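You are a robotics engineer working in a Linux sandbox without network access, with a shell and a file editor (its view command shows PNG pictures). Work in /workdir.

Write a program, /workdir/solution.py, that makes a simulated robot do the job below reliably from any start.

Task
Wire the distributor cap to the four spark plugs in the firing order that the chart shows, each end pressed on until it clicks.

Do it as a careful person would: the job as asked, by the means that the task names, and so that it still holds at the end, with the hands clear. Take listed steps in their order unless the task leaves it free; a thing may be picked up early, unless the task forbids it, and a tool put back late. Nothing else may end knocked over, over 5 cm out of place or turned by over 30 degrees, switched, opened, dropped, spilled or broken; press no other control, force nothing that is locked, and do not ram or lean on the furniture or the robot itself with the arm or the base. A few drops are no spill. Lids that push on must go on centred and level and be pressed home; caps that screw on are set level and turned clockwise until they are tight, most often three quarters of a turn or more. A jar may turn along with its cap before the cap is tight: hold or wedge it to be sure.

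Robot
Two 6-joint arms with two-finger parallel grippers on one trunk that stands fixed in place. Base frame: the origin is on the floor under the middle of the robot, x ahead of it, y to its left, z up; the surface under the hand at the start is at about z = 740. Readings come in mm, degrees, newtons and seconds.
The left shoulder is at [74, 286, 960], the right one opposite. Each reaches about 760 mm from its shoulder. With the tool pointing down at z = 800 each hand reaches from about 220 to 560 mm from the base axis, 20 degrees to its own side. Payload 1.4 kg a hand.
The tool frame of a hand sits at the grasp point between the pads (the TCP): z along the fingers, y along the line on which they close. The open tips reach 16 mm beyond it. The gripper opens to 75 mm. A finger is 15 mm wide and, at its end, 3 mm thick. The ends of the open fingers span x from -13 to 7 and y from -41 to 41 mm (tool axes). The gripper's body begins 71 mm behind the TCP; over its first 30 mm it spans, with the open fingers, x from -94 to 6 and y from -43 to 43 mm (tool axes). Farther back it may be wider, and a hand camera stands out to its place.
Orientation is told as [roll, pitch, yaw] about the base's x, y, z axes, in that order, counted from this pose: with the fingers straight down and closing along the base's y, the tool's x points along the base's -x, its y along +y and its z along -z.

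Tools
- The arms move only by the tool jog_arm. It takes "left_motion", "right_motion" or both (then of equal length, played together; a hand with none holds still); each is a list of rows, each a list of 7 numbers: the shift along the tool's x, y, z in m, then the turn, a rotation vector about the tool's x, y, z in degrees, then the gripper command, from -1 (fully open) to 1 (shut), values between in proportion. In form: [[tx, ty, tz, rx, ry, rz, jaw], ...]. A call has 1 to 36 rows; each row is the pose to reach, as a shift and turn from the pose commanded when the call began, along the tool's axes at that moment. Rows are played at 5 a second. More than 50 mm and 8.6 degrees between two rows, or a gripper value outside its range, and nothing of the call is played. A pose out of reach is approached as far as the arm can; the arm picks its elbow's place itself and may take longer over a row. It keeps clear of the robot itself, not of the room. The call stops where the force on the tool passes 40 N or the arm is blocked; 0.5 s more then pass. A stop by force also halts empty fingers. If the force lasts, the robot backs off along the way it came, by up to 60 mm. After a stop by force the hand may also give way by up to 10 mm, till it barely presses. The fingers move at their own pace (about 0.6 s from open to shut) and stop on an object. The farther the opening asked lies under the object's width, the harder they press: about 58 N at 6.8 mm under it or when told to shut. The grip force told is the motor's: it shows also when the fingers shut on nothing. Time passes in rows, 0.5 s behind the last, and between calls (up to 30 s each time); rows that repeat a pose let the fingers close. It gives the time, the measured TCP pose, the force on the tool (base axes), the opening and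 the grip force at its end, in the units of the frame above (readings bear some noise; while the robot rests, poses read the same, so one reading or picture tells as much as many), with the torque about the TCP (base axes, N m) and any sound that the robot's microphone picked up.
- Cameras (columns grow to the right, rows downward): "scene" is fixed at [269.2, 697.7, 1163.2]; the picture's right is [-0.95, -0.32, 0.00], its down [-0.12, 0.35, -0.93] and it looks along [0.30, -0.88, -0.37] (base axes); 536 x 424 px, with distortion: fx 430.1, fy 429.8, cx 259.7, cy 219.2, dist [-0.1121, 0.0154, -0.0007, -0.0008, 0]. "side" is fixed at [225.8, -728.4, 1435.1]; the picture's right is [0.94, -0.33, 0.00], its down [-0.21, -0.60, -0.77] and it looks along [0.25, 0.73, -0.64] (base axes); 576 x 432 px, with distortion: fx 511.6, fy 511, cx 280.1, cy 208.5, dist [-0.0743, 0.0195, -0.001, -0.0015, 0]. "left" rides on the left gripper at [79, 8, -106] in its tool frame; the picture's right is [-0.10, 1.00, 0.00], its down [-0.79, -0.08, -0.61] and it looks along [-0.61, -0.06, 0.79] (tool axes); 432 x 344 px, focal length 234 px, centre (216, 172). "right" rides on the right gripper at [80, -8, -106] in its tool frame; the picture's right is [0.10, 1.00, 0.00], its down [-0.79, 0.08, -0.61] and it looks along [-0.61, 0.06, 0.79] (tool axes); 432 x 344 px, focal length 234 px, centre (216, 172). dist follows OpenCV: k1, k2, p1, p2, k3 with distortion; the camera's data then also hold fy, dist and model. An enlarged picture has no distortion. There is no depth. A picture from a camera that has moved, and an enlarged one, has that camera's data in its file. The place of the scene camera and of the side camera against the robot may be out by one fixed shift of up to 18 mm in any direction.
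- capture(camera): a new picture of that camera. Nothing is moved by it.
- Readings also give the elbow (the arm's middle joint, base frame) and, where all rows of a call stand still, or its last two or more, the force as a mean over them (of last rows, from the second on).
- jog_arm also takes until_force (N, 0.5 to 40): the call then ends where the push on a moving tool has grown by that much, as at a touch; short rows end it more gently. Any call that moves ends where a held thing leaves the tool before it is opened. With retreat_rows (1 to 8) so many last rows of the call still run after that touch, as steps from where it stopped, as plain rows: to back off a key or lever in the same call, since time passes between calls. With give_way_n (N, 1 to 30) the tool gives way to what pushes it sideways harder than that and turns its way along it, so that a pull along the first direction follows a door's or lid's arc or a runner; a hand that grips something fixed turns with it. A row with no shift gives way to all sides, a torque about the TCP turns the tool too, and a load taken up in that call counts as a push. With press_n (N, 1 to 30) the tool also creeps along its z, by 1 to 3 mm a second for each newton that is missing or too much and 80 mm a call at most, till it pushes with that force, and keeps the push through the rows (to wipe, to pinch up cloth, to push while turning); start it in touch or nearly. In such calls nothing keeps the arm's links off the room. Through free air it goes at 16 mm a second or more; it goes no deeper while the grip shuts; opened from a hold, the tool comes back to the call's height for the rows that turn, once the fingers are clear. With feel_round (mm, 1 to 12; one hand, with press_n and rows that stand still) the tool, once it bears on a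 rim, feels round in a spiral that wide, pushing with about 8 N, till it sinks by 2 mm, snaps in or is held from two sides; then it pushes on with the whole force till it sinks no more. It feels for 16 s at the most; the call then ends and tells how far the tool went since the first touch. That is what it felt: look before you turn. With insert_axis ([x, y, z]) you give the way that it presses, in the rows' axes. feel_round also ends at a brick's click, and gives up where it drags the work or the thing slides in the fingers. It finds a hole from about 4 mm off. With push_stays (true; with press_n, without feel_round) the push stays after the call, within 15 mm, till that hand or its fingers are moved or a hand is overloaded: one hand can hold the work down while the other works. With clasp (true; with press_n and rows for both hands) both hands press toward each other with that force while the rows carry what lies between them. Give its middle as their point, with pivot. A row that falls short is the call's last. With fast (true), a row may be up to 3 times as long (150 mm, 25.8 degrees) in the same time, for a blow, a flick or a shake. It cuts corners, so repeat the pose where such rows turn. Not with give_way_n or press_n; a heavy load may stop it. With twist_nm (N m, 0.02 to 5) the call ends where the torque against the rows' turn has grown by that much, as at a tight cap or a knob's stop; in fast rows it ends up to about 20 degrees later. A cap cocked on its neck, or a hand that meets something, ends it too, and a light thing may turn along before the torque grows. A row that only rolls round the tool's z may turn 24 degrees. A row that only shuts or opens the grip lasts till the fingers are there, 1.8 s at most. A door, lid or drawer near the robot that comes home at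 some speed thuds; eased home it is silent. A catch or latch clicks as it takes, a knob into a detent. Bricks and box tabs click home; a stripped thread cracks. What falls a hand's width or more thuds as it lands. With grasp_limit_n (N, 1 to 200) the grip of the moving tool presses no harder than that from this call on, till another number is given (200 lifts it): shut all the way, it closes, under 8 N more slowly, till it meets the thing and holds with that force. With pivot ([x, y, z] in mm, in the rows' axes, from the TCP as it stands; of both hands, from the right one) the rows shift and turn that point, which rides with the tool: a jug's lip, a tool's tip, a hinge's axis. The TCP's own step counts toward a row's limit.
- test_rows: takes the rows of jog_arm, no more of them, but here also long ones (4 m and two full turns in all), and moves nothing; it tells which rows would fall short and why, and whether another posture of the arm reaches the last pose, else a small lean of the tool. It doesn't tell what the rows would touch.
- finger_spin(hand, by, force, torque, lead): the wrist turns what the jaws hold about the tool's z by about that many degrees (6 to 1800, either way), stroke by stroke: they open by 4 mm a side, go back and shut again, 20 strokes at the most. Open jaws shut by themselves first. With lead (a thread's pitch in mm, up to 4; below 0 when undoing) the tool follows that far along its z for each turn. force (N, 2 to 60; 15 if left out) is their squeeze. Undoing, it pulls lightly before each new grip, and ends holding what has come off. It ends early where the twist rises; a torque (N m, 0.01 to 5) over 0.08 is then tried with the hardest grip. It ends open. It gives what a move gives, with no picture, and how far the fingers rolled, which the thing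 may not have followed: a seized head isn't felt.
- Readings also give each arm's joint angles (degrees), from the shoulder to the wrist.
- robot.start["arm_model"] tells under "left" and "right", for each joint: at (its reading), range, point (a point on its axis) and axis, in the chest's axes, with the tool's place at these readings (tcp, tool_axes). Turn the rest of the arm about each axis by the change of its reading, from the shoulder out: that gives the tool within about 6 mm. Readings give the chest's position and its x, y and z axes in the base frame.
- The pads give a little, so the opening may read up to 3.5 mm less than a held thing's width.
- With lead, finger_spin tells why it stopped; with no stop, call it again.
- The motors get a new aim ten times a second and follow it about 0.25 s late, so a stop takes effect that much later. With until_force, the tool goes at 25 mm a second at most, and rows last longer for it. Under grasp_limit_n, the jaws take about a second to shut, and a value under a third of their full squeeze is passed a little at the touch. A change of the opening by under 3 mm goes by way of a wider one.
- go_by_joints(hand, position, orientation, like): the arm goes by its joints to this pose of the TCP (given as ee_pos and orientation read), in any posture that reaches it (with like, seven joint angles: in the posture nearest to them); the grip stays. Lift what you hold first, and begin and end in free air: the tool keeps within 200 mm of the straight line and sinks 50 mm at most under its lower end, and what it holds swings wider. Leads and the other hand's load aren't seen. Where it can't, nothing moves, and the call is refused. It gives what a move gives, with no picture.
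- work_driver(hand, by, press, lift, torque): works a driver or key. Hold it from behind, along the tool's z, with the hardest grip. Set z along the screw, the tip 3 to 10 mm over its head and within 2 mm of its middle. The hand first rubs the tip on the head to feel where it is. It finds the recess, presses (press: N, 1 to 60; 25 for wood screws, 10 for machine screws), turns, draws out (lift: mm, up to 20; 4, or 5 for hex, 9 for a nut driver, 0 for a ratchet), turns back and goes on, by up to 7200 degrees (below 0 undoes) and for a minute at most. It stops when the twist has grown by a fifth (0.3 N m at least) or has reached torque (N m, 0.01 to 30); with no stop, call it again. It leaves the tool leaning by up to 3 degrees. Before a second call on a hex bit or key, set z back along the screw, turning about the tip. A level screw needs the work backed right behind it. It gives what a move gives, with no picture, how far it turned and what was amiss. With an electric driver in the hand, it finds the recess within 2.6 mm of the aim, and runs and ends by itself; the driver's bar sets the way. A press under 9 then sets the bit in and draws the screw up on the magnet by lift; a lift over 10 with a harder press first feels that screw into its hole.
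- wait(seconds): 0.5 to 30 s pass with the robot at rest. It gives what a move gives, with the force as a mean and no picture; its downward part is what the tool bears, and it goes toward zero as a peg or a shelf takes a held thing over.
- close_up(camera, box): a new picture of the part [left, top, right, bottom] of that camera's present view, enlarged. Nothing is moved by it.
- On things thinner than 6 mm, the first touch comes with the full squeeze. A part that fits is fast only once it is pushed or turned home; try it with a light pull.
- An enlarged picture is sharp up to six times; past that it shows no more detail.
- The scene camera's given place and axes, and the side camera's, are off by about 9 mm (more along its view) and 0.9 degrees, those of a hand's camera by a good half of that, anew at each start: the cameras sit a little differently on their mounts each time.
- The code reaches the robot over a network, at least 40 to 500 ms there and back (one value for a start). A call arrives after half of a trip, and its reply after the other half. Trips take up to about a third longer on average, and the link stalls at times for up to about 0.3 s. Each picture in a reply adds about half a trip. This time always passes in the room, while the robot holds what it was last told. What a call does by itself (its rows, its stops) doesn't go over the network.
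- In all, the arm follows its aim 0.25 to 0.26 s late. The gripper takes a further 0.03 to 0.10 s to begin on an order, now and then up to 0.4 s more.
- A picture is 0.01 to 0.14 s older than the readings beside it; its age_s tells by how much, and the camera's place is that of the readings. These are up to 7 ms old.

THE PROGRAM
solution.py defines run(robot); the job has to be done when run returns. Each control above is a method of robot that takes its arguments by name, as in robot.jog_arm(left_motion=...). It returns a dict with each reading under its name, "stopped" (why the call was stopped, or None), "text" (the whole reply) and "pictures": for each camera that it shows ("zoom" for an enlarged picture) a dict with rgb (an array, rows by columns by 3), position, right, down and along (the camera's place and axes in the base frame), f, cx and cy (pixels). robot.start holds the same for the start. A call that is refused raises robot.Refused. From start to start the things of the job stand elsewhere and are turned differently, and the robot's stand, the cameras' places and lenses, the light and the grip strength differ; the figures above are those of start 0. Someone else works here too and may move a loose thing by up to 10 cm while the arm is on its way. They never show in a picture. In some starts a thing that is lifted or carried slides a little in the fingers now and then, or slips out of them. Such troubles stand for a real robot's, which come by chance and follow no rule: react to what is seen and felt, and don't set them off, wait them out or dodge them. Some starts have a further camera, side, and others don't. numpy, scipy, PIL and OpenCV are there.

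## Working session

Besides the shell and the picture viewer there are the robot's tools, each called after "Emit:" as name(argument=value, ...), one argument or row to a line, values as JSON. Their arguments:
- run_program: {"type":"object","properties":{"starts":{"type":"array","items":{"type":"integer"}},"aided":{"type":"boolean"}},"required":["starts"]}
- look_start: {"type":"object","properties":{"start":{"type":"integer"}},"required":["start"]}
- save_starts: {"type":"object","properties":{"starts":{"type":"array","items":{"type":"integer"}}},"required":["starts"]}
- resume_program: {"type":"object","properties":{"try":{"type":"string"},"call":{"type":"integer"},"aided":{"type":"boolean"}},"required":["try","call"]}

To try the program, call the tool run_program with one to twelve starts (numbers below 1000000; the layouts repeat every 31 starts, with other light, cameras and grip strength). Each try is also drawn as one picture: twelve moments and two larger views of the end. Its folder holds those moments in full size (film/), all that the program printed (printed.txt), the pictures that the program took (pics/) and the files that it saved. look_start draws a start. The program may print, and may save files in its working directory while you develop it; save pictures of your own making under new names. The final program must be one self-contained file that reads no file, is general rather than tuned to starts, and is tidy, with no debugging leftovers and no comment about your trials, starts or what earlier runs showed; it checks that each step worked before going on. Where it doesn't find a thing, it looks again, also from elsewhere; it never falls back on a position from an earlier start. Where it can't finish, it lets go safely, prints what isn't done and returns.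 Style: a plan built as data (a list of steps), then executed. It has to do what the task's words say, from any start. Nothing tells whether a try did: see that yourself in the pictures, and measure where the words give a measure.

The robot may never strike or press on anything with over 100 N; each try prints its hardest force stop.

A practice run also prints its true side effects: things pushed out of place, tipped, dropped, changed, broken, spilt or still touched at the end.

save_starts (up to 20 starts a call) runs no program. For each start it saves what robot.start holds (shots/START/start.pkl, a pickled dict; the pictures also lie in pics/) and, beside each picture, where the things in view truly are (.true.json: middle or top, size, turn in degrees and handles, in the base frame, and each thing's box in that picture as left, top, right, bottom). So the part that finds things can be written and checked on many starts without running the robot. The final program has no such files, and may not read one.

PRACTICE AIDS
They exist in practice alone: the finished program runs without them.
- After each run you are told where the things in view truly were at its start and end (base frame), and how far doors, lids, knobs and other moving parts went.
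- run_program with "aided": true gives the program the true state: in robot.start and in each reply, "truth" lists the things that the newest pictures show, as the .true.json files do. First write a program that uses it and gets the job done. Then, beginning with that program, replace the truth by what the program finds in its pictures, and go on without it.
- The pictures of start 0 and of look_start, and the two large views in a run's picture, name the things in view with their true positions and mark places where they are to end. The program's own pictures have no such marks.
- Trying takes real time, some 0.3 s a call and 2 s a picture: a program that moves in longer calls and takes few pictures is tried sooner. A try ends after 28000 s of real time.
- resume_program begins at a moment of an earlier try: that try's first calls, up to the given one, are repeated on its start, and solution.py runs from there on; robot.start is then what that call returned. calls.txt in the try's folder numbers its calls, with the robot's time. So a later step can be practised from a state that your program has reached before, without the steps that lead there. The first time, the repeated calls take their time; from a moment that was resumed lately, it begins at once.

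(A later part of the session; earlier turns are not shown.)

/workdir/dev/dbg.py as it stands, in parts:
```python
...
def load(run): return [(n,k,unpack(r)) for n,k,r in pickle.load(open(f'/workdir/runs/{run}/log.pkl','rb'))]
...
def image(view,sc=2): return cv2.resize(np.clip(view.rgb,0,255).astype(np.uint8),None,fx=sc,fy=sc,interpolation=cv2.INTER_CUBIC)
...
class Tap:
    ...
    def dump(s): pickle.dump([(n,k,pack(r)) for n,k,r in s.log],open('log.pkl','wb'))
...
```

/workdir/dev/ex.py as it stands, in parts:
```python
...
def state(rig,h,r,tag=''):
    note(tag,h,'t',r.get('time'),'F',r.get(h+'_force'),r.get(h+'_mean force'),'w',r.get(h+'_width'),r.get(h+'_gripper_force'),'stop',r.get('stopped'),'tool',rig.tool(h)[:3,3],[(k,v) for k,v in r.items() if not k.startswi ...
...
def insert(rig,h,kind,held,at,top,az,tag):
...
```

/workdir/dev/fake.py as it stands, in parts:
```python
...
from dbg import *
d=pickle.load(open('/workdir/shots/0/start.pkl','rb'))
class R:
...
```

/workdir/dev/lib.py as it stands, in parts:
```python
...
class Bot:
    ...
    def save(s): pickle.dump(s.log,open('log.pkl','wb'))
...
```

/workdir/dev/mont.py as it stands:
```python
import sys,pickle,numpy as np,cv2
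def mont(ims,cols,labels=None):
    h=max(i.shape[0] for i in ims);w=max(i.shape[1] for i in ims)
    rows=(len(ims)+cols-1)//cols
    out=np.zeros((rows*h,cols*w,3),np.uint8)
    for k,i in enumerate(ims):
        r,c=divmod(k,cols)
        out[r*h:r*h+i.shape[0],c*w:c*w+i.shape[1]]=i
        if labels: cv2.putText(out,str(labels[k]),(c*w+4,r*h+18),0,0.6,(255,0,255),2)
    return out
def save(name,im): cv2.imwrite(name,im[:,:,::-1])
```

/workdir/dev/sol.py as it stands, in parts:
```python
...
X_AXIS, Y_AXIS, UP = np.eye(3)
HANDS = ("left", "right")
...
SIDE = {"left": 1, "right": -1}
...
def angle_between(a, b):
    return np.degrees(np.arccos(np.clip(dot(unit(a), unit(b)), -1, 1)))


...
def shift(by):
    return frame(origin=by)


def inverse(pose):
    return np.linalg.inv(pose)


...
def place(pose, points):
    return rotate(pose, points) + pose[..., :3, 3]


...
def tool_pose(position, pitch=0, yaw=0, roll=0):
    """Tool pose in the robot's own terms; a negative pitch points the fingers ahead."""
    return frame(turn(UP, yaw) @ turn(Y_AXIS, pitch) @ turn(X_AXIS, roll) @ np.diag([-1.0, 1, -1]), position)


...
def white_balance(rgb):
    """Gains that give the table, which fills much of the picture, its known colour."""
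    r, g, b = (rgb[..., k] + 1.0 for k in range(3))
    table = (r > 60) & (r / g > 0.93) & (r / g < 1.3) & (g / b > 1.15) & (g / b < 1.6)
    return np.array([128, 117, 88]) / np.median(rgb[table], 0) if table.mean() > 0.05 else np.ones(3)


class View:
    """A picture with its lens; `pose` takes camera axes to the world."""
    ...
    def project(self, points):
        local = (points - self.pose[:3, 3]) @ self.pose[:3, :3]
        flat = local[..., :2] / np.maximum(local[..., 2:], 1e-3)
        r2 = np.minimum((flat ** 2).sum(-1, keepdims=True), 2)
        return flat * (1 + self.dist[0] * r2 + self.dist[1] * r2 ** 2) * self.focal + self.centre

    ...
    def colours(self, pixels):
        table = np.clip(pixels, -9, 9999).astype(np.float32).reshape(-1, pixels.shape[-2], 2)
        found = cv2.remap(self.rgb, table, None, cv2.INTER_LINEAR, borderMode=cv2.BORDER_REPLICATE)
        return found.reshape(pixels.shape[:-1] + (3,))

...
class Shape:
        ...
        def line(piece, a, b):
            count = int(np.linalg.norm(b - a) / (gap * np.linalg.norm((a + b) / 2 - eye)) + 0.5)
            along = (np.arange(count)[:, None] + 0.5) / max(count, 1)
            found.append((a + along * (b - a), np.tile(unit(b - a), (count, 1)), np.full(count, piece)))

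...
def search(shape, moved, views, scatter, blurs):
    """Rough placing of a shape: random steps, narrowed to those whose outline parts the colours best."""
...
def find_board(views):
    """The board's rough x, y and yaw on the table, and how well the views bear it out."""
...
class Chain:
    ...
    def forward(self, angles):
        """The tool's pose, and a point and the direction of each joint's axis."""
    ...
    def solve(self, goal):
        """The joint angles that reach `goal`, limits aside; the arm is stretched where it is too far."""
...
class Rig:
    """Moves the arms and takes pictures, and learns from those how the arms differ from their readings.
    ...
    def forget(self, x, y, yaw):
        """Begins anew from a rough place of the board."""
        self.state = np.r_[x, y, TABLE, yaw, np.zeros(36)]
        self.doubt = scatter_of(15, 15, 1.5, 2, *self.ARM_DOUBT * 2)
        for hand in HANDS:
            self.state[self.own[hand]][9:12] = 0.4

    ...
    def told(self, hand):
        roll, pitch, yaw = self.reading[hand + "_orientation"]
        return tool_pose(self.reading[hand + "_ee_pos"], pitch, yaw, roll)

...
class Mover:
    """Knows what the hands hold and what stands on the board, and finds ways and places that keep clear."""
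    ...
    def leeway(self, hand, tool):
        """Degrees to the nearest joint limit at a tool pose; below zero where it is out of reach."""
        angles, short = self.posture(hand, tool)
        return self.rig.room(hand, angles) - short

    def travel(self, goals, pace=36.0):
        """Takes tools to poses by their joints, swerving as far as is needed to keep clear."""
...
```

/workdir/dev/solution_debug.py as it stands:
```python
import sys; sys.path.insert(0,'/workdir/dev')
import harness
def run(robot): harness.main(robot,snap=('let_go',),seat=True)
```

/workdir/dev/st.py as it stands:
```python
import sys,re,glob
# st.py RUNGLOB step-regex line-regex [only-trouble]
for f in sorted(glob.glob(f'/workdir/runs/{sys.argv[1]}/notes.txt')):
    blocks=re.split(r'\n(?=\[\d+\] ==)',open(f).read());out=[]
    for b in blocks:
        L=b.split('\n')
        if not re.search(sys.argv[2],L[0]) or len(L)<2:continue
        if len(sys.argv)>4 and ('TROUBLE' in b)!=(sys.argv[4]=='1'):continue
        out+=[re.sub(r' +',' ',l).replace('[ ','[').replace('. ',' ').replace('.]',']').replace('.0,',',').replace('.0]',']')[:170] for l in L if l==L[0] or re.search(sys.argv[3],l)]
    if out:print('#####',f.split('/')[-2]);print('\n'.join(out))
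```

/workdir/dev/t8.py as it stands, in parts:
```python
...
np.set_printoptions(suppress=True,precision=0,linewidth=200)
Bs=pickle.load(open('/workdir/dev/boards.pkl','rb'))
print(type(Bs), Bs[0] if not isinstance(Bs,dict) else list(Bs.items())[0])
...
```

View /workdir/view/a.png

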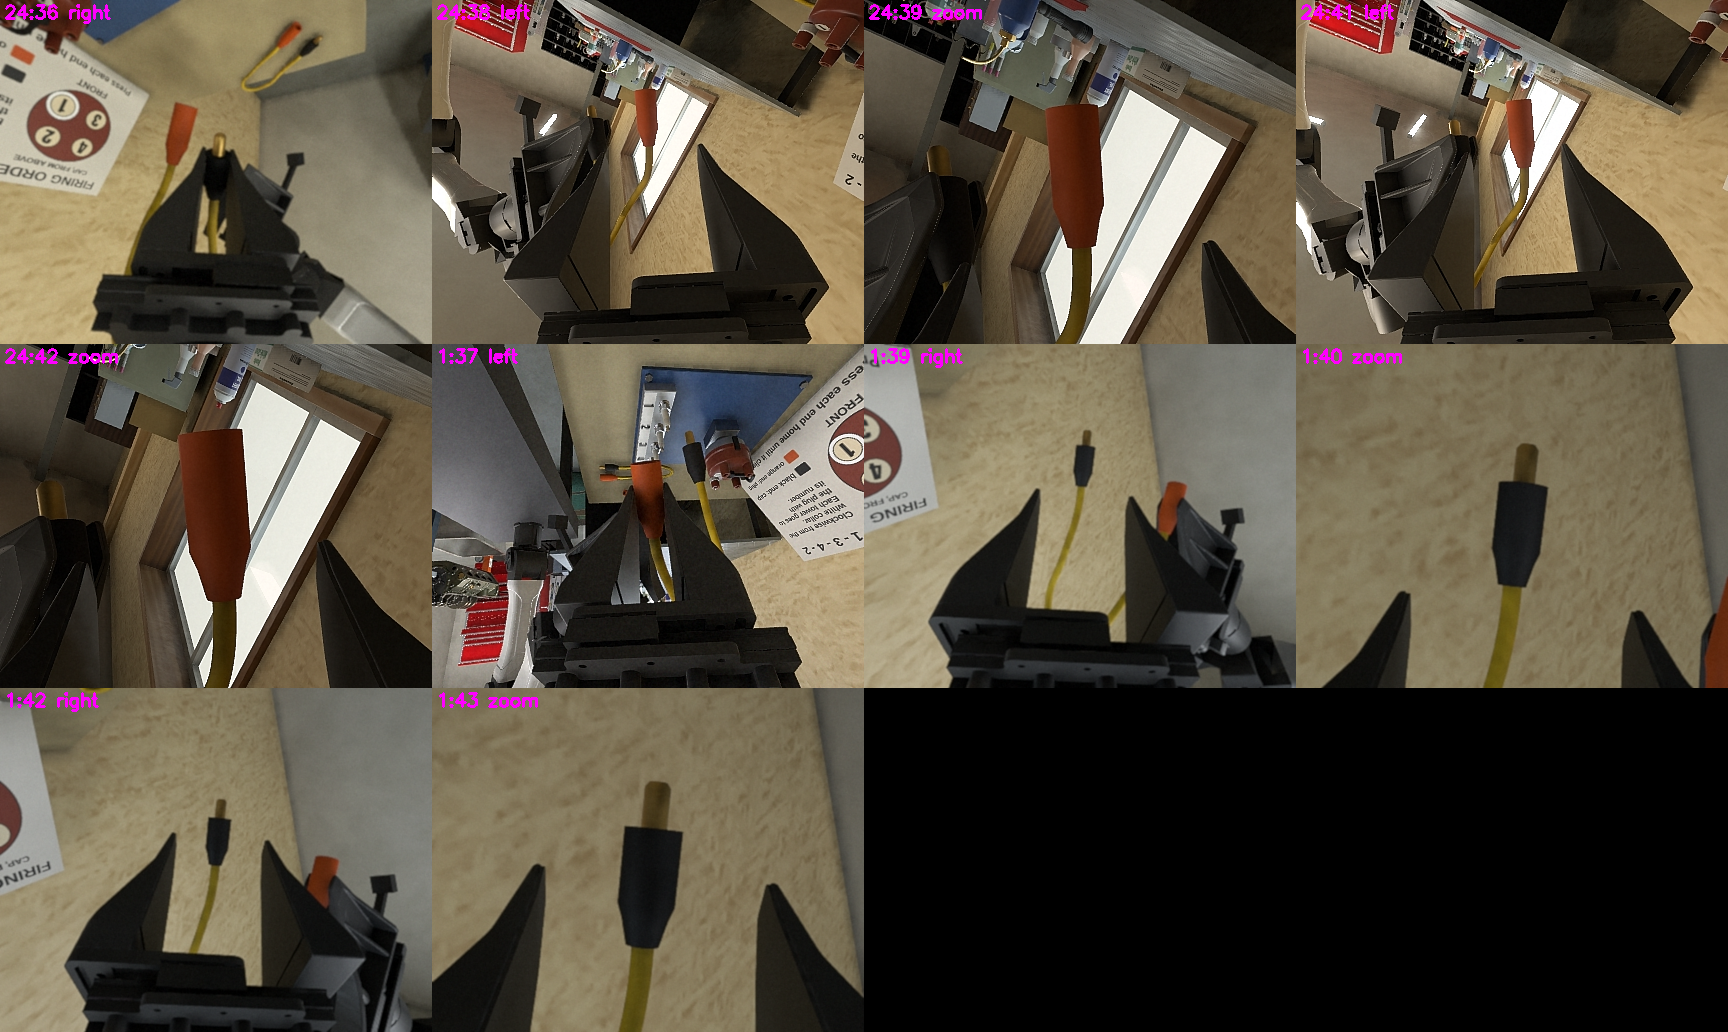

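```bash
cd /workdir; export OMP_NUM_THREADS=1; cat > dev/tr.py <<'E'
import sys;sys.path.insert(0,'/workdir/dev')
from dbg import *
import glob
for a in sys.argv[1:]:
    run,ks=a.split(':');run=sorted(glob.glob('/workdir/runs/'+run))[-1].split('/')[-1];L=pickle.load(open(f'/workdir/runs/{run}/log.pkl','rb'));print('##',run)
    x,y=map(int,ks.split('-'));t=0
    for j in range(x,min(y+1,len(L))):
        n,kw,r=L[j];t=r.get('time',t)
        print(j,n[:3],''.join(k[0]+str(len(v)) for k,v in kw.items() if 'motion' in k) or kw.get('camera','')[:1],t,[(e['name'][0],*map(int,e['centre']),e['tilt']) for e in r.get('truth',[]) if 'end' in e['name'] and e['centre'][2]>900],r.get('stopped') or '',r.get('heard',''))
E
python3 dev/tr.py 017_start12:32-60 017_start1:35-62 017_start24:33-47
```

```text
## 017_start12
32 jog l11 37.8 [('b', 421, 119, 922, 30), ('o', 383, 71, 992, 47)]  
33 jog l16r16 41.9 [('b', 414, 152, 960, 20), ('o', 356, 198, 1026, 40)]  
34 cap r 41.9 [('b', 412, 153, 961, 21), ('o', 356, 198, 1026, 40)]  
35 cap l 41.9 [('b', 407, 155, 962, 22), ('o', 356, 198, 1026, 40)]  
36 jog r4 45.0 [('b', 407, 155, 962, 22), ('o', 356, 198, 1026, 40)]  
37 cap r 45.0 [('b', 407, 155, 962, 22), ('o', 356, 198, 1026, 40)]  
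38 clo r 45.0 [('b', 407, 155, 962, 22), ('o', 356, 198, 1026, 40)]  
39 jog r4 47.0 [('b', 406, 159, 961, 22), ('o', 356, 198, 1025, 40)]  
40 cap r 47.0 [('b', 406, 159, 961, 22), ('o', 356, 198, 1025, 40)]  
41 clo r 47.0 [('b', 406, 160, 961, 22), ('o', 356, 198, 1025, 40)]  
42 jog r4 48.9 [('b', 400, 182, 943, 28), ('o', 354, 199, 1025, 40)]  
43 jog r2 49.9 [('b', 395, 190, 935, 29), ('o', 352, 199, 1025, 41)]  
44 jog r2 51.0 [('b', 391, 192, 931, 30), ('o', 350, 200, 1024, 41)]  
45 jog r2 52.4 [('b', 425, 158, 954, 18), ('o', 353, 199, 1025, 40)]  
46 jog r2 53.9 [('b', 436, 151, 945, 14), ('o', 353, 199, 1025, 40)]  
47 jog l3r3 55.1 [('b', 430, 156, 952, 15), ('o', 353, 199, 1025, 40)]  
48 jog l5r5 57.0 [('b', 399, 144, 954, 22), ('o', 356, 194, 1025, 39)]  
49 cap r 57.0 [('b', 406, 122, 941, 17), ('o', 356, 194, 1025, 39)]  
50 cap l 57.0 [('b', 407, 147, 953, 20), ('o', 356, 194, 1025, 39)]  
51 jog r4 60.1 [('b', 406, 157, 957, 23), ('o', 356, 194, 1025, 39)]  
52 cap r 60.1 [('b', 406, 157, 957, 23), ('o', 356, 194, 1025, 39)]  
53 clo r 60.1 [('b', 406, 157, 957, 23), ('o', 356, 194, 1025, 39)]  
54 jog l2r2 61.6 [('b', 406, 157, 957, 23), ('o', 356, 194, 1025, 39)]  
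55 jog l3r3 63.1 [('b', 405, 161, 952, 24), ('o', 356, 197, 1021, 40)]  
56 cap r 63.1 [('b', 405, 161, 952, 24), ('o', 356, 197, 1021, 40)]  
57 cap l 63.1 [('b', 405, 161, 952, 24), ('o', 356, 197, 1021, 40)]  
58 jog r4 66.3 [('b', 405, 161, 952, 24), ('o', 356, 197, 1021, 40)]  
59 cap r 66.3 [('b', 405, 161, 952, 24), ('o', 356, 197, 1021, 40)]  
60 clo r 66.3 [('b', 405, 161, 952, 24), ('o', 356, 197, 1021, 40)]  
## 017_start1
35 jog l18r18 40.6 [('b', 353, 132, 956, 21), ('o', 297, 175, 1018, 40)]  
36 cap r 40.6 [('b', 352, 132, 956, 21), ('o', 297, 175, 1018, 40)]  
37 cap l 40.6 [('b', 349, 133, 957, 22), ('o', 297, 175, 1018, 40)]  
38 jog r3 43.0 [('b', 348, 133, 957, 22), ('o', 297, 175, 1018, 40)]  
39 cap r 43.0 [('b', 348, 133, 957, 22), ('o', 297, 175, 1018, 40)]  
40 clo r 43.0 [('b', 348, 133, 957, 22), ('o', 297, 175, 1018, 40)]  
41 jog r4 44.6 [('b', 348, 133, 957, 22), ('o', 297, 175, 1018, 40)]  
42 cap r 44.6 [('b', 348, 133, 957, 22), ('o', 297, 175, 1018, 40)]  
43 clo r 44.6 [('b', 348, 133, 957, 22), ('o', 297, 175, 1018, 40)]  
44 jog r4 46.2 [('b', 348, 146, 953, 22), ('o', 297, 176, 1018, 40)]  
45 jog r2 47.1 [('b', 349, 153, 947, 24), ('o', 297, 176, 1018, 40)]  
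46 jog r2 48.5 [('b', 370, 139, 966, 23), ('o', 297, 176, 1018, 40)]  
47 jog r2 49.7 [('b', 383, 128, 959, 18), ('o', 297, 176, 1018, 40)]  
48 jog l2r2 50.7 [('b', 382, 127, 966, 18), ('o', 297, 176, 1018, 40)]  
49 jog l5r5 52.5 [('b', 334, 125, 953, 23), ('o', 298, 175, 1018, 40)]  
50 cap r 52.5 [('b', 336, 125, 954, 22), ('o', 298, 175, 1018, 40)]  
51 cap l 52.5 [('b', 342, 129, 957, 22), ('o', 298, 175, 1018, 40)]  
52 jog r3 54.9 [('b', 344, 131, 958, 22), ('o', 298, 175, 1018, 40)]  
53 cap r 54.9 [('b', 344, 131, 958, 22), ('o', 298, 175, 1018, 40)]  
54 clo r 54.9 [('b', 344, 131, 958, 22), ('o', 298, 175, 1018, 40)]  
55 jog r4 56.5 [('b', 344, 131, 958, 22), ('o', 298, 175, 1018, 40)]  
56 cap r 56.5 [('b', 344, 131, 958, 22), ('o', 298, 175, 1018, 40)]  
57 clo r 56.5 [('b', 344, 131, 958, 22), ('o', 298, 175, 1018, 40)]  
58 jog r4 58.1 [('b', 348, 145, 953, 22), ('o', 297, 175, 1018, 40)]  
59 jog r2 59.1 [('b', 348, 151, 952, 22), ('o', 296, 176, 1017, 40)]  
60 jog r2 60.0 [('b', 348, 153, 953, 22), ('o', 295, 178, 1017, 40)]  
61 jog r2 61.4 [('b', 362, 134, 959, 20), ('o', 297, 177, 1017, 40)]  
62 jog r2 62.5 [('b', 381, 120, 956, 14), ('o', 297, 177, 1017, 40)]  
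## 017_start24
33 jog r11 39.5 [('b', 333, 102, 917, 76)]  
34 jog r17l17 43.8 [('b', 348, -11, 1027, 44), ('o', 382, -10, 998, 31)]  
35 cap l 43.8 [('b', 348, -11, 1027, 44), ('o', 384, -9, 998, 30)]  
36 cap r 43.8 [('b', 348, -11, 1027, 44), ('o', 385, -10, 998, 31)]  
37 jog l5 46.5 [('b', 348, -11, 1027, 44), ('o', 384, -10, 998, 31)]  
38 cap l 46.5 [('b', 348, -11, 1027, 44), ('o', 384, -10, 998, 31)]  
39 clo l 46.5 [('b', 348, -11, 1027, 44), ('o', 384, -10, 998, 31)]  
40 jog l4 48.3 [('b', 348, -11, 1026, 44), ('o', 384, -10, 998, 31)]  
41 cap l 48.3 [('b', 348, -11, 1026, 44), ('o', 384, -10, 998, 31)]  
42 clo l 48.3 [('b', 348, -11, 1026, 44), ('o', 384, -10, 998, 31)]  
43 jog l4 50.2 [('b', 350, -23, 1022, 46), ('o', 389, -33, 980, 31)]  
44 jog l2 51.2 [('b', 349, -26, 1021, 47), ('o', 392, -47, 977, 31)]  
45 jog l2 52.2 [('b', 349, -27, 1020, 47), ('o', 392, -48, 977, 32)]  
46 jog l2 53.7 [('b', 351, -18, 1025, 45), ('o', 394, -23, 994, 31)]  
47 jog l2 54.9 [('b', 349, -16, 1025, 45), ('o', 416, -24, 1000, 18)]  
```

```bash
cd /workdir; export OMP_NUM_THREADS=1; python3 dev/st.py '017_start[58]' 'pick_up' 'chose|ends|locate|TROUBLE|!!|shut|width|room|minimise' 1 | cut -c1-220; python3 - <<'E'
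import sys;sys.path.insert(0,'/workdir/dev')
from dbg import *
L=load('017_start5')
for k in range(128,142):
    n,kw,r=L[k]
    if n=='jog_arm':print(k,r['time'],{h:(r[h+'_ee_pos'],r[h+'_orientation'],r[h+'_force']) for h in HANDS},r['stopped'])
for k in range(192,204):
    n,kw,r=L[k]
    if n=='jog_arm':print(k,r['time'],{h:(r[h+'_ee_pos'],r[h+'_orientation'],r[h+'_force']) for h in HANDS},r['stopped'])
E
grep 'board \[' runs/017_start5/notes.txt; ls runs/017_start5/film
```

```text
##### 017_start5
[129] == pick_up (4,) t 150.7
[129] minimise [-6 -1 -2 2 -0 2 -3 -8 9 -0 -1 4] cost 2.82 -> 0.09 0.5s
[131] ends black []
[131] ends orange []
[132] ends black []
[132] ends orange []
[132] minimise [-10 -15 -22 -9 7 -1] cost 4.77 -> 0.27 0.3s
[133] !! stopped in row 11 (right hand): the force on the tool passed its limit at 40 N (the readings are from after the stop); the commanded pose is now the measured one
[133] TROUBLE pick_up (4,) stopped in row 11 (right hand): the force on the tool passed its limit at 40 N (the readings are from after the stop); the commanded pose is no
[186] == pick_up (2,) t 217.5
[186] minimise [-6 0 1 1 1 2 -3 0 -0 -1 1 5] cost 3.28 -> 0.02 0.6s
[188] ends black []
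[188] ends orange []
[189] ends black []
[189] ends orange [([-209, -289, 8], 1.0)]
[191] ends black []
[191] ends orange []
[193] ends black []
[193] ends orange []
[194] ends black [([-179, -252, 9], 0.9)]
[194] ends orange [([-208, -290, 8], 0.98)]
[194] chose right black [-179.1 -251.7 8.7] heading -37 cost 0.0
[196] ends black [([-177, -249, 8], 0.95)]
[196] room [25 20.5]
[197] !! stopped in row 4 (right hand): the arm was blocked; the commanded pose is now the measured one | heard None | w 33.6 45.6
[197] TROUBLE pick_up (2,) stopped in row 4 (right hand): the arm was blocked; the commanded pose is now the measured one
[198] == pick_up (2,) t 233.8
[200] ends black []
[200] ends orange []
[201] ends black [([-178, -250, 8], 0.85)]
[201] ends orange [([-208, -288, 9], 1.0)]
[201] chose right black [-178.1 -250.3 7.6] heading -38 cost 0.0
[203] ends black [([-177, -250, 8], 0.97)]
[203] room [25 21]
[204] !! stopped in row 4 (right hand): the arm was blocked; the commanded pose is now the measured one | heard None | w 33.6 45.6
[204] TROUBLE pick_up (2,) stopped in row 4 (right hand): the arm was blocked; the commanded pose is now the measured one
##### 017_start8
[17] == pick_up (1,) t 24.2
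[19] ends black [([-225, 154, 9], 0.85), ([-81, -160, 9], 0.56)]
[19] ends orange [([-166, 289, 9], 0.99), ([-228, 107, 9], 0.87)]
[20] ends black [([-211, -195, 8], 0.73)]
[20] ends orange [([-230, 99, 9], 0.75), ([-190, -237, 9], 0.9), ([-95, -219, 9], 0.78)]
[20] chose right black [-224.7 153.9 8.5] heading -4 cost 0.0
[22] ends black [([-234, 152, 7], 0.88), ([-173, 333, 9], 0.88)]
[22] room [25 23]
[27] locate look_closely 0.89 step [-6.9 1.4 -3.5 -2.7 1.1 0 ] at [318.1 -14.7 754.3] axis [1, -0.1, -0.02]
[31] shut right black middle in tool [-5.3 5.1 19.9]
[32] width 0.0 slant 63
[32] TROUBLE pick_up (1,) the right hand does not hold the black end
128 149.8 {'left': ([478.9, -131.1, 889.4], [0.1, -65.4, -66.2], [4.2, -3.4, -1.4]), 'right': ([287.6, -212.8, 759.9], [10.8, -45.5, 29.6], [-0.4, 0.6, -1.8])} None
129 150.7 {'left': ([478.8, -129.6, 906.1], [1.0, -66.2, -67.0], [2.6, -3.0, 0.4]), 'right': ([287.6, -212.8, 759.9], [10.8, -45.5, 29.6], [1.3, 0.7, 0.0])} None
130 152.1 {'left': ([477.5, -111.6, 904.5], [-7.4, -61.9, -56.0], [-1.1, 0.3, -1.7]), 'right': ([287.6, -212.8, 760.0], [10.8, -45.5, 29.6], [-1.1, -0.5, -0.7])} None
133 155.7 {'left': ([477.3, -111.4, 903.3], [-7.5, -61.7, -56.0], [-2.7, 0.8, 0.2]), 'right': ([328.2, -237.2, 795.8], [25.7, -18.8, 9.5], [-1.1, -0.6, 2.0])} stopped in row 11 (right hand): the force on the tool passed its limit at 40 N (the readings are from after the stop); the commanded pose is now the measured one
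134 158.3 {'left': ([475.1, -110.8, 974.7], [-7.9, -61.2, -55.8], [-0.2, 1.1, -0.2]), 'right': ([322.9, -234.0, 953.5], [24.4, -18.5, 10.6], [1.3, 0.0, -0.6])} None
135 161.7 {'left': ([264.6, 72.3, 983.2], [-0.9, 2.8, -0.6], [0.0, 0.4, -1.9]), 'right': ([260.5, -405.0, 985.4], [-0.1, 5.8, 0.1], [-0.8, 1.0, -0.8])} None
138 164.2 {'left': ([359.5, 36.1, 892.4], [0.6, 13.8, -1.7], [0.6, -0.9, -0.5]), 'right': ([289.4, -304.7, 1009.0], [-1.2, 1.6, -0.3], [-1.9, -0.6, -2.9])} None
140 166.0 {'left': ([377.1, 40.9, 788.5], [0.5, 18.3, -2.9], [-2.9, 1.8, 0.2]), 'right': ([289.3, -304.7, 1009.3], [-1.2, 1.6, -0.3], [0.0, -0.7, 0.0])} None
141 167.0 {'left': ([381.5, 37.5, 785.3], [0.0, 18.3, -3.0], [-2.6, 2.2, 0.6]), 'right': ([289.4, -304.7, 1009.3], [-1.2, 1.6, -0.3], [0.5, -0.4, -1.3])} None
192 227.4 {'left': ([322.3, 154.4, 984.8], [0.5, 2.7, -0.8], [-1.2, 0.4, -0.6]), 'right': ([323.4, -482.3, 979.0], [0.3, 6.2, -0.2], [3.0, -2.0, 0.9])} None
195 230.3 {'left': ([293.2, 300.6, 1013.1], [1.3, -1.5, -0.6], [0.6, -0.6, 0.8]), 'right': ([317.7, -421.4, 864.4], [-1.1, 28.8, -37.0], [0.4, -0.9, 0.1])} None
197 232.1 {'left': ([293.3, 300.1, 1013.0], [1.3, -1.6, -0.6], [-0.4, 0.2, -0.8]), 'right': ([327.7, -413.7, 806.6], [-0.2, 27.6, -36.7], [0.4, 1.3, 0.1])} stopped in row 4 (right hand): the arm was blocked; the commanded pose is now the measured one
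198 233.8 {'left': ([293.3, 300.1, 1013.0], [1.3, -1.6, -0.6], [-0.3, -0.2, -0.2]), 'right': ([326.6, -413.7, 895.6], [-0.2, 27.7, -36.8], [-0.5, 0.3, -1.1])} None
199 236.1 {'left': ([261.9, 78.0, 981.1], [0.1, 3.0, -0.8], [-0.8, 1.9, -0.5]), 'right': ([259.4, -406.0, 982.5], [-0.2, 6.1, -0.8], [1.0, -0.2, -0.2])} None
202 239.1 {'left': ([294.7, 296.3, 1011.0], [0.6, -2.2, -0.6], [0.6, -0.6, 0.3]), 'right': ([320.4, -415.5, 863.1], [-0.9, 28.5, -37.0], [-2.4, 1.4, 0.7])} None
[19]   board [ 502.8 -163.8  740.4    0.3]
00_0s.png
01_12s.png
02_35s.png
03_55s.png
04_79s.png
05_98s.png
06_126s.png
07_153s.png
08_193s.png
09_225s.png
10_281s.png
11_314s.png
```

```bash
cd /workdir; export OMP_NUM_THREADS=1; python3 - <<'E'
import sys;sys.path.insert(0,'/workdir/dev')
from dbg import *
from PIL import Image
L=load('017_start8')
for k in range(21,34):
    n,kw,r=L[k]
    if n=='jog_arm':print(k,r['time'],{h:(r[h+'_ee_pos'],r[h+'_orientation'],r[h+'_force']) for h in ['right']},r['stopped'],[(e['name'][0],*map(int,e['centre']),e['tilt']) for e in r.get('truth',[]) if 'end' in e['name'] and e['centre'][1]>-100])
ims=[np.array(Image.open('/workdir/runs/017_start5/film/09_225s.png').convert('RGB'))]
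L5=load('017_start5')
ims+=[L5[196][2]['pictures']['right']['rgb'],L5[0][2]['pictures']['scene']['rgb'],L[22][2]['pictures']['right']['rgb'],L[26][2]['pictures']['right']['rgb'],L[0][2]['pictures']['scene']['rgb']]
ims=[cv2.resize(i,(536,424)) for i in ims]
save('/workdir/view/a.png',mont(ims,3,['']*6))
E
grep 'board \[' runs/017_start8/notes.txt
```

```text
21 30.3 {'right': ([372.5, -146.8, 916.0], [6.0, 20.1, -2.5], [-6.3, -1.8, -1.1])} None [('b', 384, 169, 748, 90), ('o', 378, 121, 749, 90), ('b', 322, -15, 749, 91), ('o', 319, -63, 749, 89)]
23 33.2 {'right': ([333.0, -26.5, 813.5], [-2.4, 27.4, -12.3], [3.2, -3.5, 9.0])} None [('b', 384, 169, 748, 90), ('o', 378, 121, 749, 90), ('b', 322, -15, 749, 91), ('o', 319, -63, 749, 89)]
24 34.3 {'right': ([331.9, -24.9, 811.1], [-2.6, 27.0, -12.0], [5.0, -7.5, 15.2])} None [('b', 384, 169, 748, 90), ('o', 378, 121, 749, 90), ('b', 322, -15, 749, 91), ('o', 319, -63, 749, 89)]
25 35.5 {'right': ([293.0, 5.8, 767.4], [0.3, 33.1, -7.9], [-1.6, 0.4, 1.6])} None [('b', 384, 169, 748, 90), ('o', 378, 121, 749, 90), ('b', 313, -12, 749, 89), ('o', 316, -64, 750, 91)]
28 37.4 {'right': ([311.9, 2.2, 765.3], [4.8, 32.2, -4.8], [-2.8, 0.0, -0.1])} None [('b', 384, 169, 748, 90), ('o', 378, 121, 749, 90), ('b', 337, -13, 749, 92), ('o', 337, -48, 756, 94)]
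29 38.6 {'right': ([315.7, -1.3, 765.2], [3.5, 30.4, -4.7], [-0.6, 3.5, -2.4])} None [('b', 384, 169, 748, 90), ('o', 378, 121, 749, 90), ('b', 340, -14, 749, 92), ('o', 341, -47, 752, 88)]
30 39.7 {'right': ([321.2, -13.9, 780.5], [-1.1, 29.7, -8.2], [-6.1, -4.2, 2.0])} None [('b', 384, 169, 748, 90), ('o', 378, 121, 749, 90), ('b', 373, -15, 749, 85), ('o', 354, -42, 759, 73)]
31 41.2 {'right': ([321.0, -16.2, 779.0], [-2.1, 29.7, -8.7], [-2.1, -1.0, 5.9])} None [('b', 384, 169, 748, 90), ('o', 378, 121, 749, 90), ('b', 373, -15, 750, 84), ('o', 353, -44, 757, 70)]
32 42.4 {'right': ([320.9, -22.0, 776.1], [-3.9, 29.4, -9.5], [1.5, 1.4, -1.0])} None [('b', 384, 169, 748, 90), ('o', 378, 121, 749, 90), ('b', 373, -16, 749, 85), ('o', 351, -44, 759, 74)]
33 43.7 {'right': ([321.8, -19.6, 775.8], [-3.0, 29.4, -9.1], [-0.3, 1.3, -0.9])} None [('b', 384, 169, 748, 90), ('o', 378, 121, 749, 90), ('b', 373, -15, 749, 85), ('o', 349, -55, 757, 70)]
[17]   board [ 553.8 -171.1  740.    -0.7]
```

View /workdir/view/a.png

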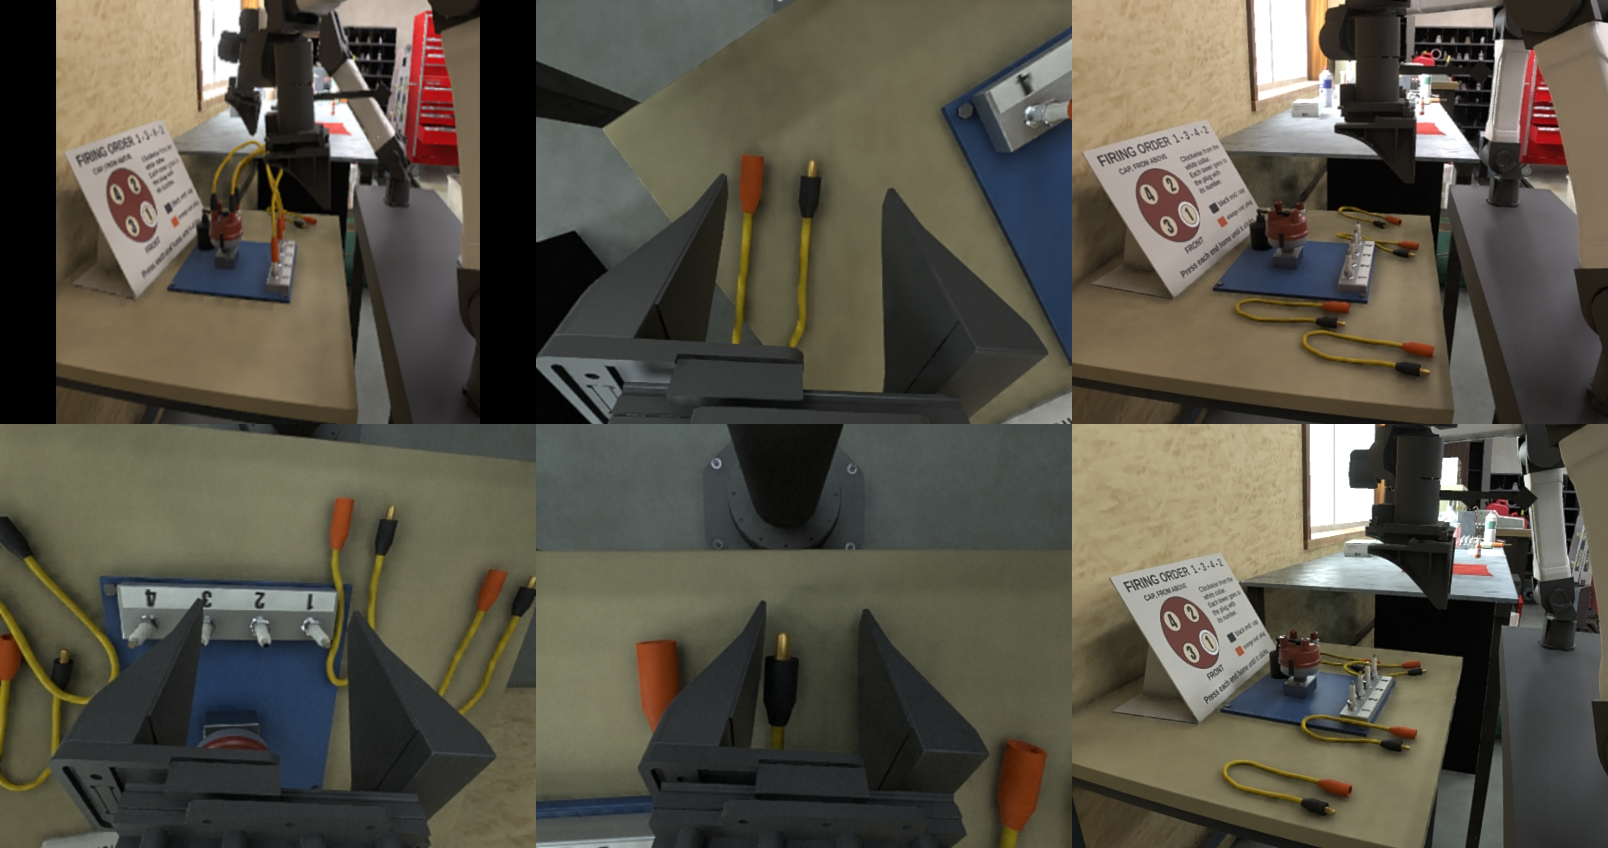

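```bash
cd /workdir; export OMP_NUM_THREADS=1; ls shots | tr '\n' ' '; cat > /tmp/t.py <<'E'
import sys;sys.path.insert(0,'/workdir/dev')
from dbg import *
import os,json
ims=[];lab=[];Bs={}
for s in sorted(map(int,os.listdir('/workdir/shots'))):
    st=pickle.load(open(f'/workdir/shots/{s}/start.pkl','rb'));P=st['pictures']
    V=[View(P[k],balance=white_balance(P[k]['rgb'])) for k in P if k not in HANDS]
    (x,y,yaw),_=find_board(V);Bs[s]=(x,y,yaw)
    if 'side' not in P: print(s,x,y,yaw);continue
    v=V[[k for k in P if k not in HANDS].index('side')]
    (x,y,yaw),_=find_board([v])
    xs=np.linspace(300,620,40);best=[]
    for Y in range(-650,-350,4):
        for a in np.arange(-14,14.1,1):
            p=np.c_[xs,Y+(xs-450)*np.tan(np.radians(a)),np.full(40,885)]
            c0=v.colours(v.project(p+[0,4,0])[None])[0];c1=v.colours(v.project(p-[0,4,0])[None])[0]
            best.append((np.median(np.log((c1[:,2]+5)/(c0[:,2]+5))),Y,a))
    sc,Y,a=max(best);print(s,x,y,yaw,'bench',Y,a,'rel',Y-y,round(sc,2))
    im=image(v,1);p=v.project(np.c_[xs,Y+(xs-450)*np.tan(np.radians(a)),np.full(40,885)])
    for u in p:cv2.circle(im,tuple(u.round().astype(int).tolist()),1,(255,0,255),-1)
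    ims.append(cv2.resize(im,(384,288),interpolation=cv2.INTER_AREA));lab.append(str(s))
pickle.dump(Bs,open('/workdir/dev/boards.pkl','wb'))
save('/workdir/view/a.png',mont(ims[:16],4,lab[:16]))
E
python3 /tmp/t.py
```

```text
0 1 10 11 12 13 14 15 16 17 18 19 2 20 21 22 23 24 25 26 27 28 29 3 30 4 5 6 7 8 9 0 545.0 -70.0 -4.0 bench -446 0.0 rel -376.0 0.46
1 520.0 -45.0 0.0 bench -438 0.0 rel -393.0 0.52
2 535.0 -60.0 2.0 bench -466 0.0 rel -406.0 1.1
3 450.0 -55.0 -4.0 bench -426 1.0 rel -371.0 0.37
4 565.0 -45.0 6.0 bench -458 -1.0 rel -413.0 1.14
5 510.0 -165.0 -4.0 bench -534 0.0 rel -369.0 0.5
6 505.0 -160.0 2.0 bench -550 0.0 rel -390.0 0.58
7 465.0 -70.0 0.0 bench -454 0.0 rel -384.0 0.55
8 530.0 -180.0 -2.0 bench -546 0.0 rel -366.0 0.47
9 455.0 -65.0 -2.0 bench -430 0.0 rel -365.0 0.26
10 550.0 -65.0 0.0 bench -442 1.0 rel -377.0 0.67
11 430.0 -55.0 -6.0 bench -430 0.0 rel -375.0 0.32
12 560.0 -65.0 8.0 bench -474 0.0 rel -409.0 1.59
13 515.0 -40.0 4.0 bench -438 1.0 rel -398.0 0.61
14 500.0 -50.0 6.0 bench -462 1.0 rel -412.0 1.63
15 450.0 -55.0 6.0 bench -458 -1.0 rel -403.0 1.39
16 510.0 -75.0 -4.0 bench -454 0.0 rel -379.0 0.69
17 555.0 -70.0 0.0 bench -490 9.0 rel -420.0 0.37
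18 545.0 -70.0 6.0 bench -478 1.0 rel -408.0 1.26
19 545.0 -65.0 6.0 bench -466 -1.0 rel -401.0 1.27
20 505.0 -65.0 8.0 bench -482 0.0 rel -417.0 1.58
21 495.0 -180.0 0.0 bench -582 -1.0 rel -402.0 0.31
22 505.0 -60.0 -2.0 bench -430 1.0 rel -370.0 0.53
23 535.0 -155.0 -2.0 bench -546 0.0 rel -391.0 0.47
24 575.0 -85.0 2.0 bench -510 -6.0 rel -425.0 0.2
25 515.0 -120.0 4.0 bench -506 0.0 rel -386.0 0.63
26 560.0 -75.0 2.0 bench -454 -1.0 rel -379.0 1.34
27 545.0 -70.0 2.0 bench -450 0.0 rel -380.0 0.51
28 540.0 -80.0 -2.0 bench -446 0.0 rel -366.0 0.5
29 495.0 -160.0 -4.0 bench -538 0.0 rel -378.0 0.44
30 550.0 -75.0 -2.0 bench -446 0.0 rel -371.0 0.5
```

View /workdir/view/a.png

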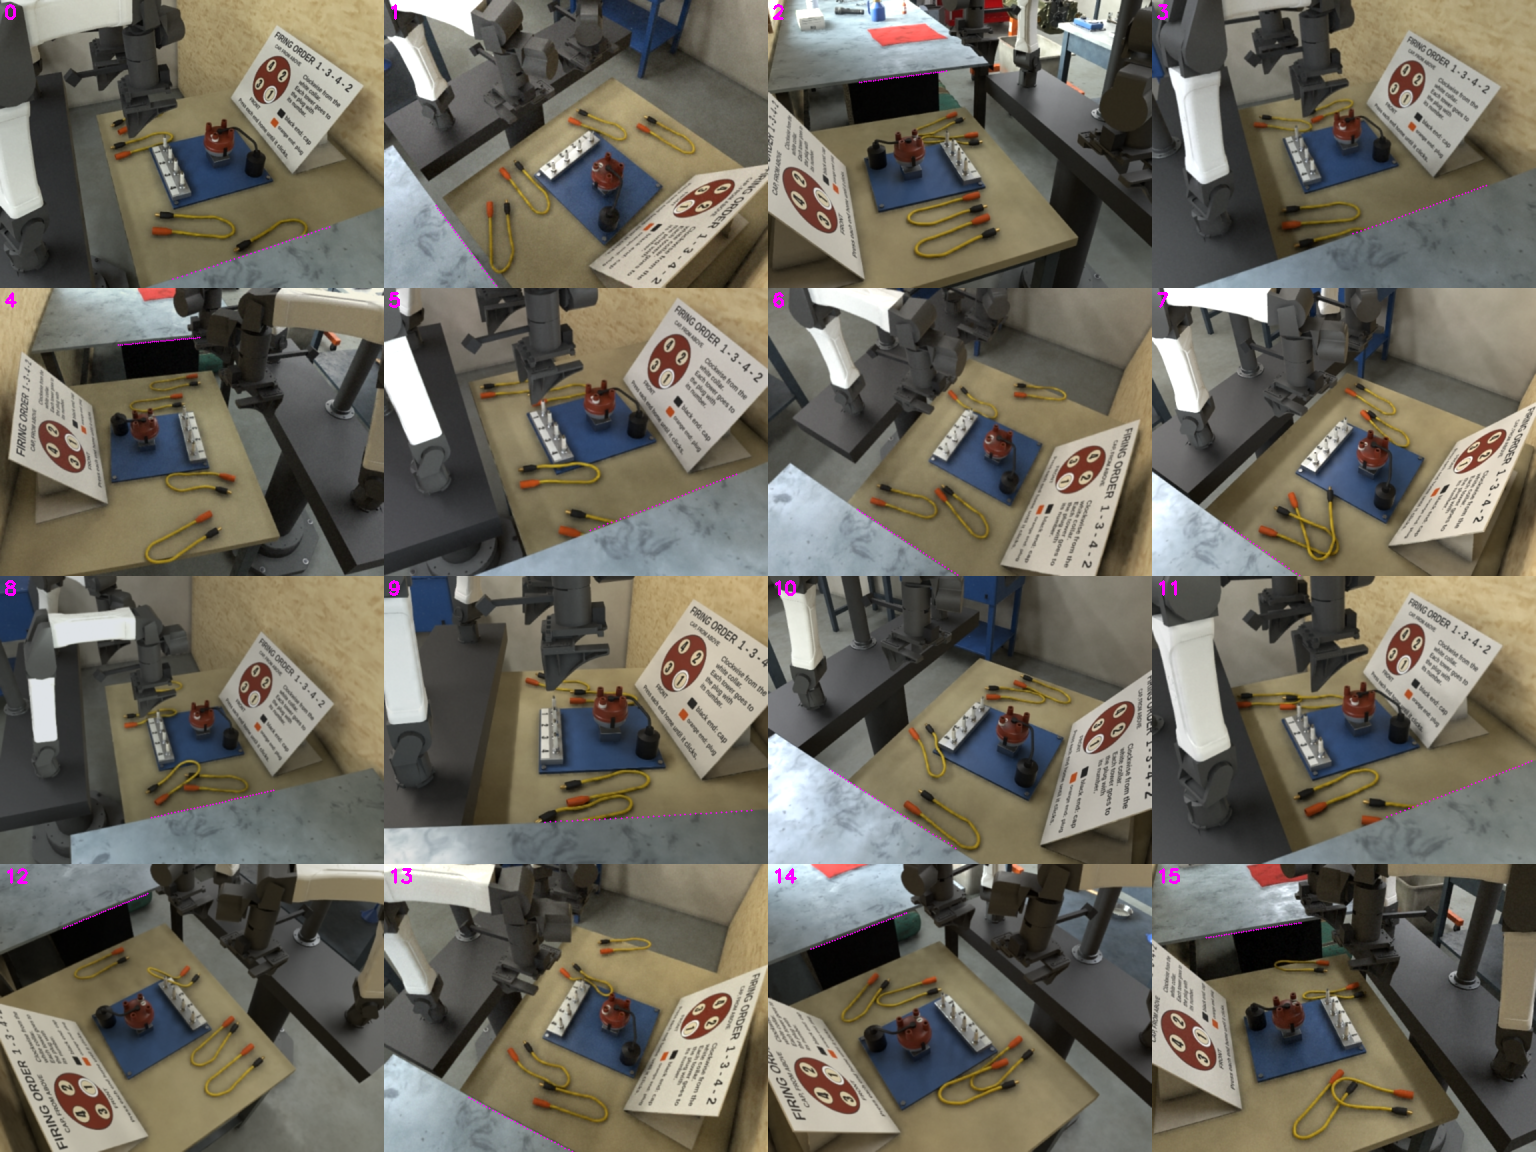

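```bash
cd /workdir; cat > solution.py <<'E'
import sys; sys.path.insert(0,'/workdir/dev')
from dbg import *
def run(robot):
    rig=Rig(robot);rig.forget(500,-80,0);rig.state[4:]=0
    mv=Mover(rig)
    mv.travel({h:tool_pose((290,380*SIDE[h],1010)) for h in HANDS})
    rng=np.random.default_rng(int(robot.start['left_ee_pos'][0]*10));out=[];t0=time.time()
    while len(out)<600 and time.time()-t0<420:
        h=HANDS[len(out)%3==0];s=SIDE[h]
        y=s*rng.uniform(-120,120);z=rng.uniform(690,900);yaw=s*rng.uniform(-80,10);pitch=-rng.uniform(20,75)
        if len(out)%4==0: y=s*rng.uniform(0,350);z=rng.uniform(745,800);yaw=rng.uniform(-50,50);pitch=rng.uniform(-25,30)
        T0=tool_pose((0,y,z),pitch,yaw,rng.uniform(-12,12));c=place(T0,(79,8*s,-106))
        xs=np.arange(300,100,-6.0)-c[0]
        T=shift(xs[:,None]*X_AXIS)@T0
        ok=mv.leeway(h,T)>1
        A=rig.chains[h].solve(T)
        i=np.flatnonzero(ok)
        if len(i)<20:continue
        i=i[:np.r_[np.flatnonzero(np.diff(i)>1)+1,len(i)][0]][:33]
        if len(i)<20:continue
        S=rig.told(h)
        a0=rig.chains[h].solve(S)
        way=rig.chains[h].forward(np.array([a0+(A[i[0]]-a0)*f for f in (1/3,2/3)]))[0]
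        P=np.concatenate([way,T[i]])
        rows=[[*(st[:3]/1000).tolist(),*st[3:].tolist(),1] for st in map(step_of,inverse(S)@P)]
        try: r=robot.test_rows(**{h+'_motion':rows})
        except robot.Refused as e: r={'text':'REFUSED '+str(e)}
        out.append((h,P,r['text']))
    pickle.dump((robot.start['arm_model'],robot.start['chest position'],out),open('probe.pkl','wb'))
E
```

```text
(no output)
```

Emit:
run_program(
  starts=[11],
)

```text
start 11: the program ran to its end; ended at 139 s after 381 calls; force stops 0; side effects: none; picture: runs/019_start11/film.png
truly, at the start (base frame, mm): ignition lead middle [298.0, 167.0, 745.0]; black lead end middle [209.0, 218.0, 748.0], turned -106.0 degrees; orange lead end middle [195.0, 172.0, 749.0], turned -107.0 degrees; ignition lead middle [416.0, 100.0, 746.0]; black lead end middle [332.0, 153.0, 749.0], turned -114.0 degrees; orange lead end middle [312.0, 109.0, 749.0], turned -115.0 degrees; ignition lead middle [348.0, -234.0, 745.0]; black lead end middle [244.0, -225.0, 749.0], turned -82.0 degrees; orange lead end middle [254.0, -272.0, 749.0], turned -82.0 degrees; ignition lead middle [446.0, -379.0, 745.0]; black lead end middle [372.0, -307.0, 748.0], turned -121.0 degrees; orange lead end middle [348.0, -348.0, 749.0], turned -121.0 degrees
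truly, at the end (base frame, mm): ignition lead middle [298.0, 167.0, 745.0]; black lead end middle [209.0, 218.0, 748.0], turned -106.0 degrees; orange lead end middle [195.0, 172.0, 749.0], turned -107.0 degrees; ignition lead middle [416.0, 100.0, 746.0]; black lead end middle [332.0, 153.0, 749.0], turned -114.0 degrees; orange lead end middle [312.0, 109.0, 749.0], turned -115.0 degrees; ignition lead middle [348.0, -234.0, 745.0]; black lead end middle [244.0, -225.0, 749.0], turned -82.0 degrees; orange lead end middle [254.0, -272.0, 749.0], turned -82.0 degrees; ignition lead middle [446.0, -379.0, 745.0]; black lead end middle [372.0, -307.0, 748.0], turned -121.0 degrees; orange lead end middle [348.0, -348.0, 749.0], turned -121.0 degrees
```

```bash
cd /workdir; export OMP_NUM_THREADS=1; cp dev/solution_debug.py solution.py; cat > dev/t18.py <<'E'
import sys;sys.path.insert(0,'/workdir/dev')
from dbg import *
import re,collections
from scipy.optimize import least_squares
pos=[];neg=[];M=np.diag([1,-1,1,1.])
for run in('019_start11',):
    model,chest,out=pickle.load(open(f'/workdir/runs/{run}/probe.pkl','rb'))
    for h,P,t in out:
        if h=='right':P=M@P@M
        m=re.search(r'\(row (\d+): (.*?); short by ([\d.]+)',t)
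        if m and 'body' in m[2] and int(m[1])>3:
            k=int(m[1])-1;pos.append(shift((float(m[3]),0,0))@P[k]);neg+=list(P[2:k-1])
        elif not m and 'every' in t: neg+=list(P[2:])
pos=np.array(pos);neg=np.array(neg);print(pos.shape,neg.shape)
pickle.dump((pos,neg),open('/workdir/dev/body.pkl','wb'))
cam=(79,8,-106)
im=np.full((800,1200,3),255,np.uint8)
for o,ax in((0,0),(600,1)):
    def px(p): return (int(o+(p[0]-80)*2.5),int(800-(p[2]-620)*2.5)) if ax==0 else (int(o+(p[0]-80)*2.5),int(500-p[1]))
    for x in range(100,320,20):cv2.line(im,px((x,-400,620)),px((x,500,940)),(225,225,225));cv2.putText(im,str(x),(px((x,0,0))[0]-10,790),0,.35,(0,0,0))
    for v in (range(640,940,20) if ax==0 else range(-300,500,100)):
        y=px((0,v,v))[1];cv2.line(im,(o,y),(o+600,y),(225,225,225));cv2.putText(im,str(v),(o,y),0,.35,(0,0,0))
    for T in neg[::7]:cv2.circle(im,px(place(T,cam)),0,(0,190,0),-1)
    for T in pos:
        t=np.clip(angle_between(T[:3,2],-UP)/75,0,1);cv2.circle(im,px(place(T,cam)),3,(int(255*t),0,int(255*(1-t))),-1)
save('/workdir/view/a.png',im)
E
python3 dev/t18.py
```

```text
(321, 4, 4) (8398, 4, 4)
```

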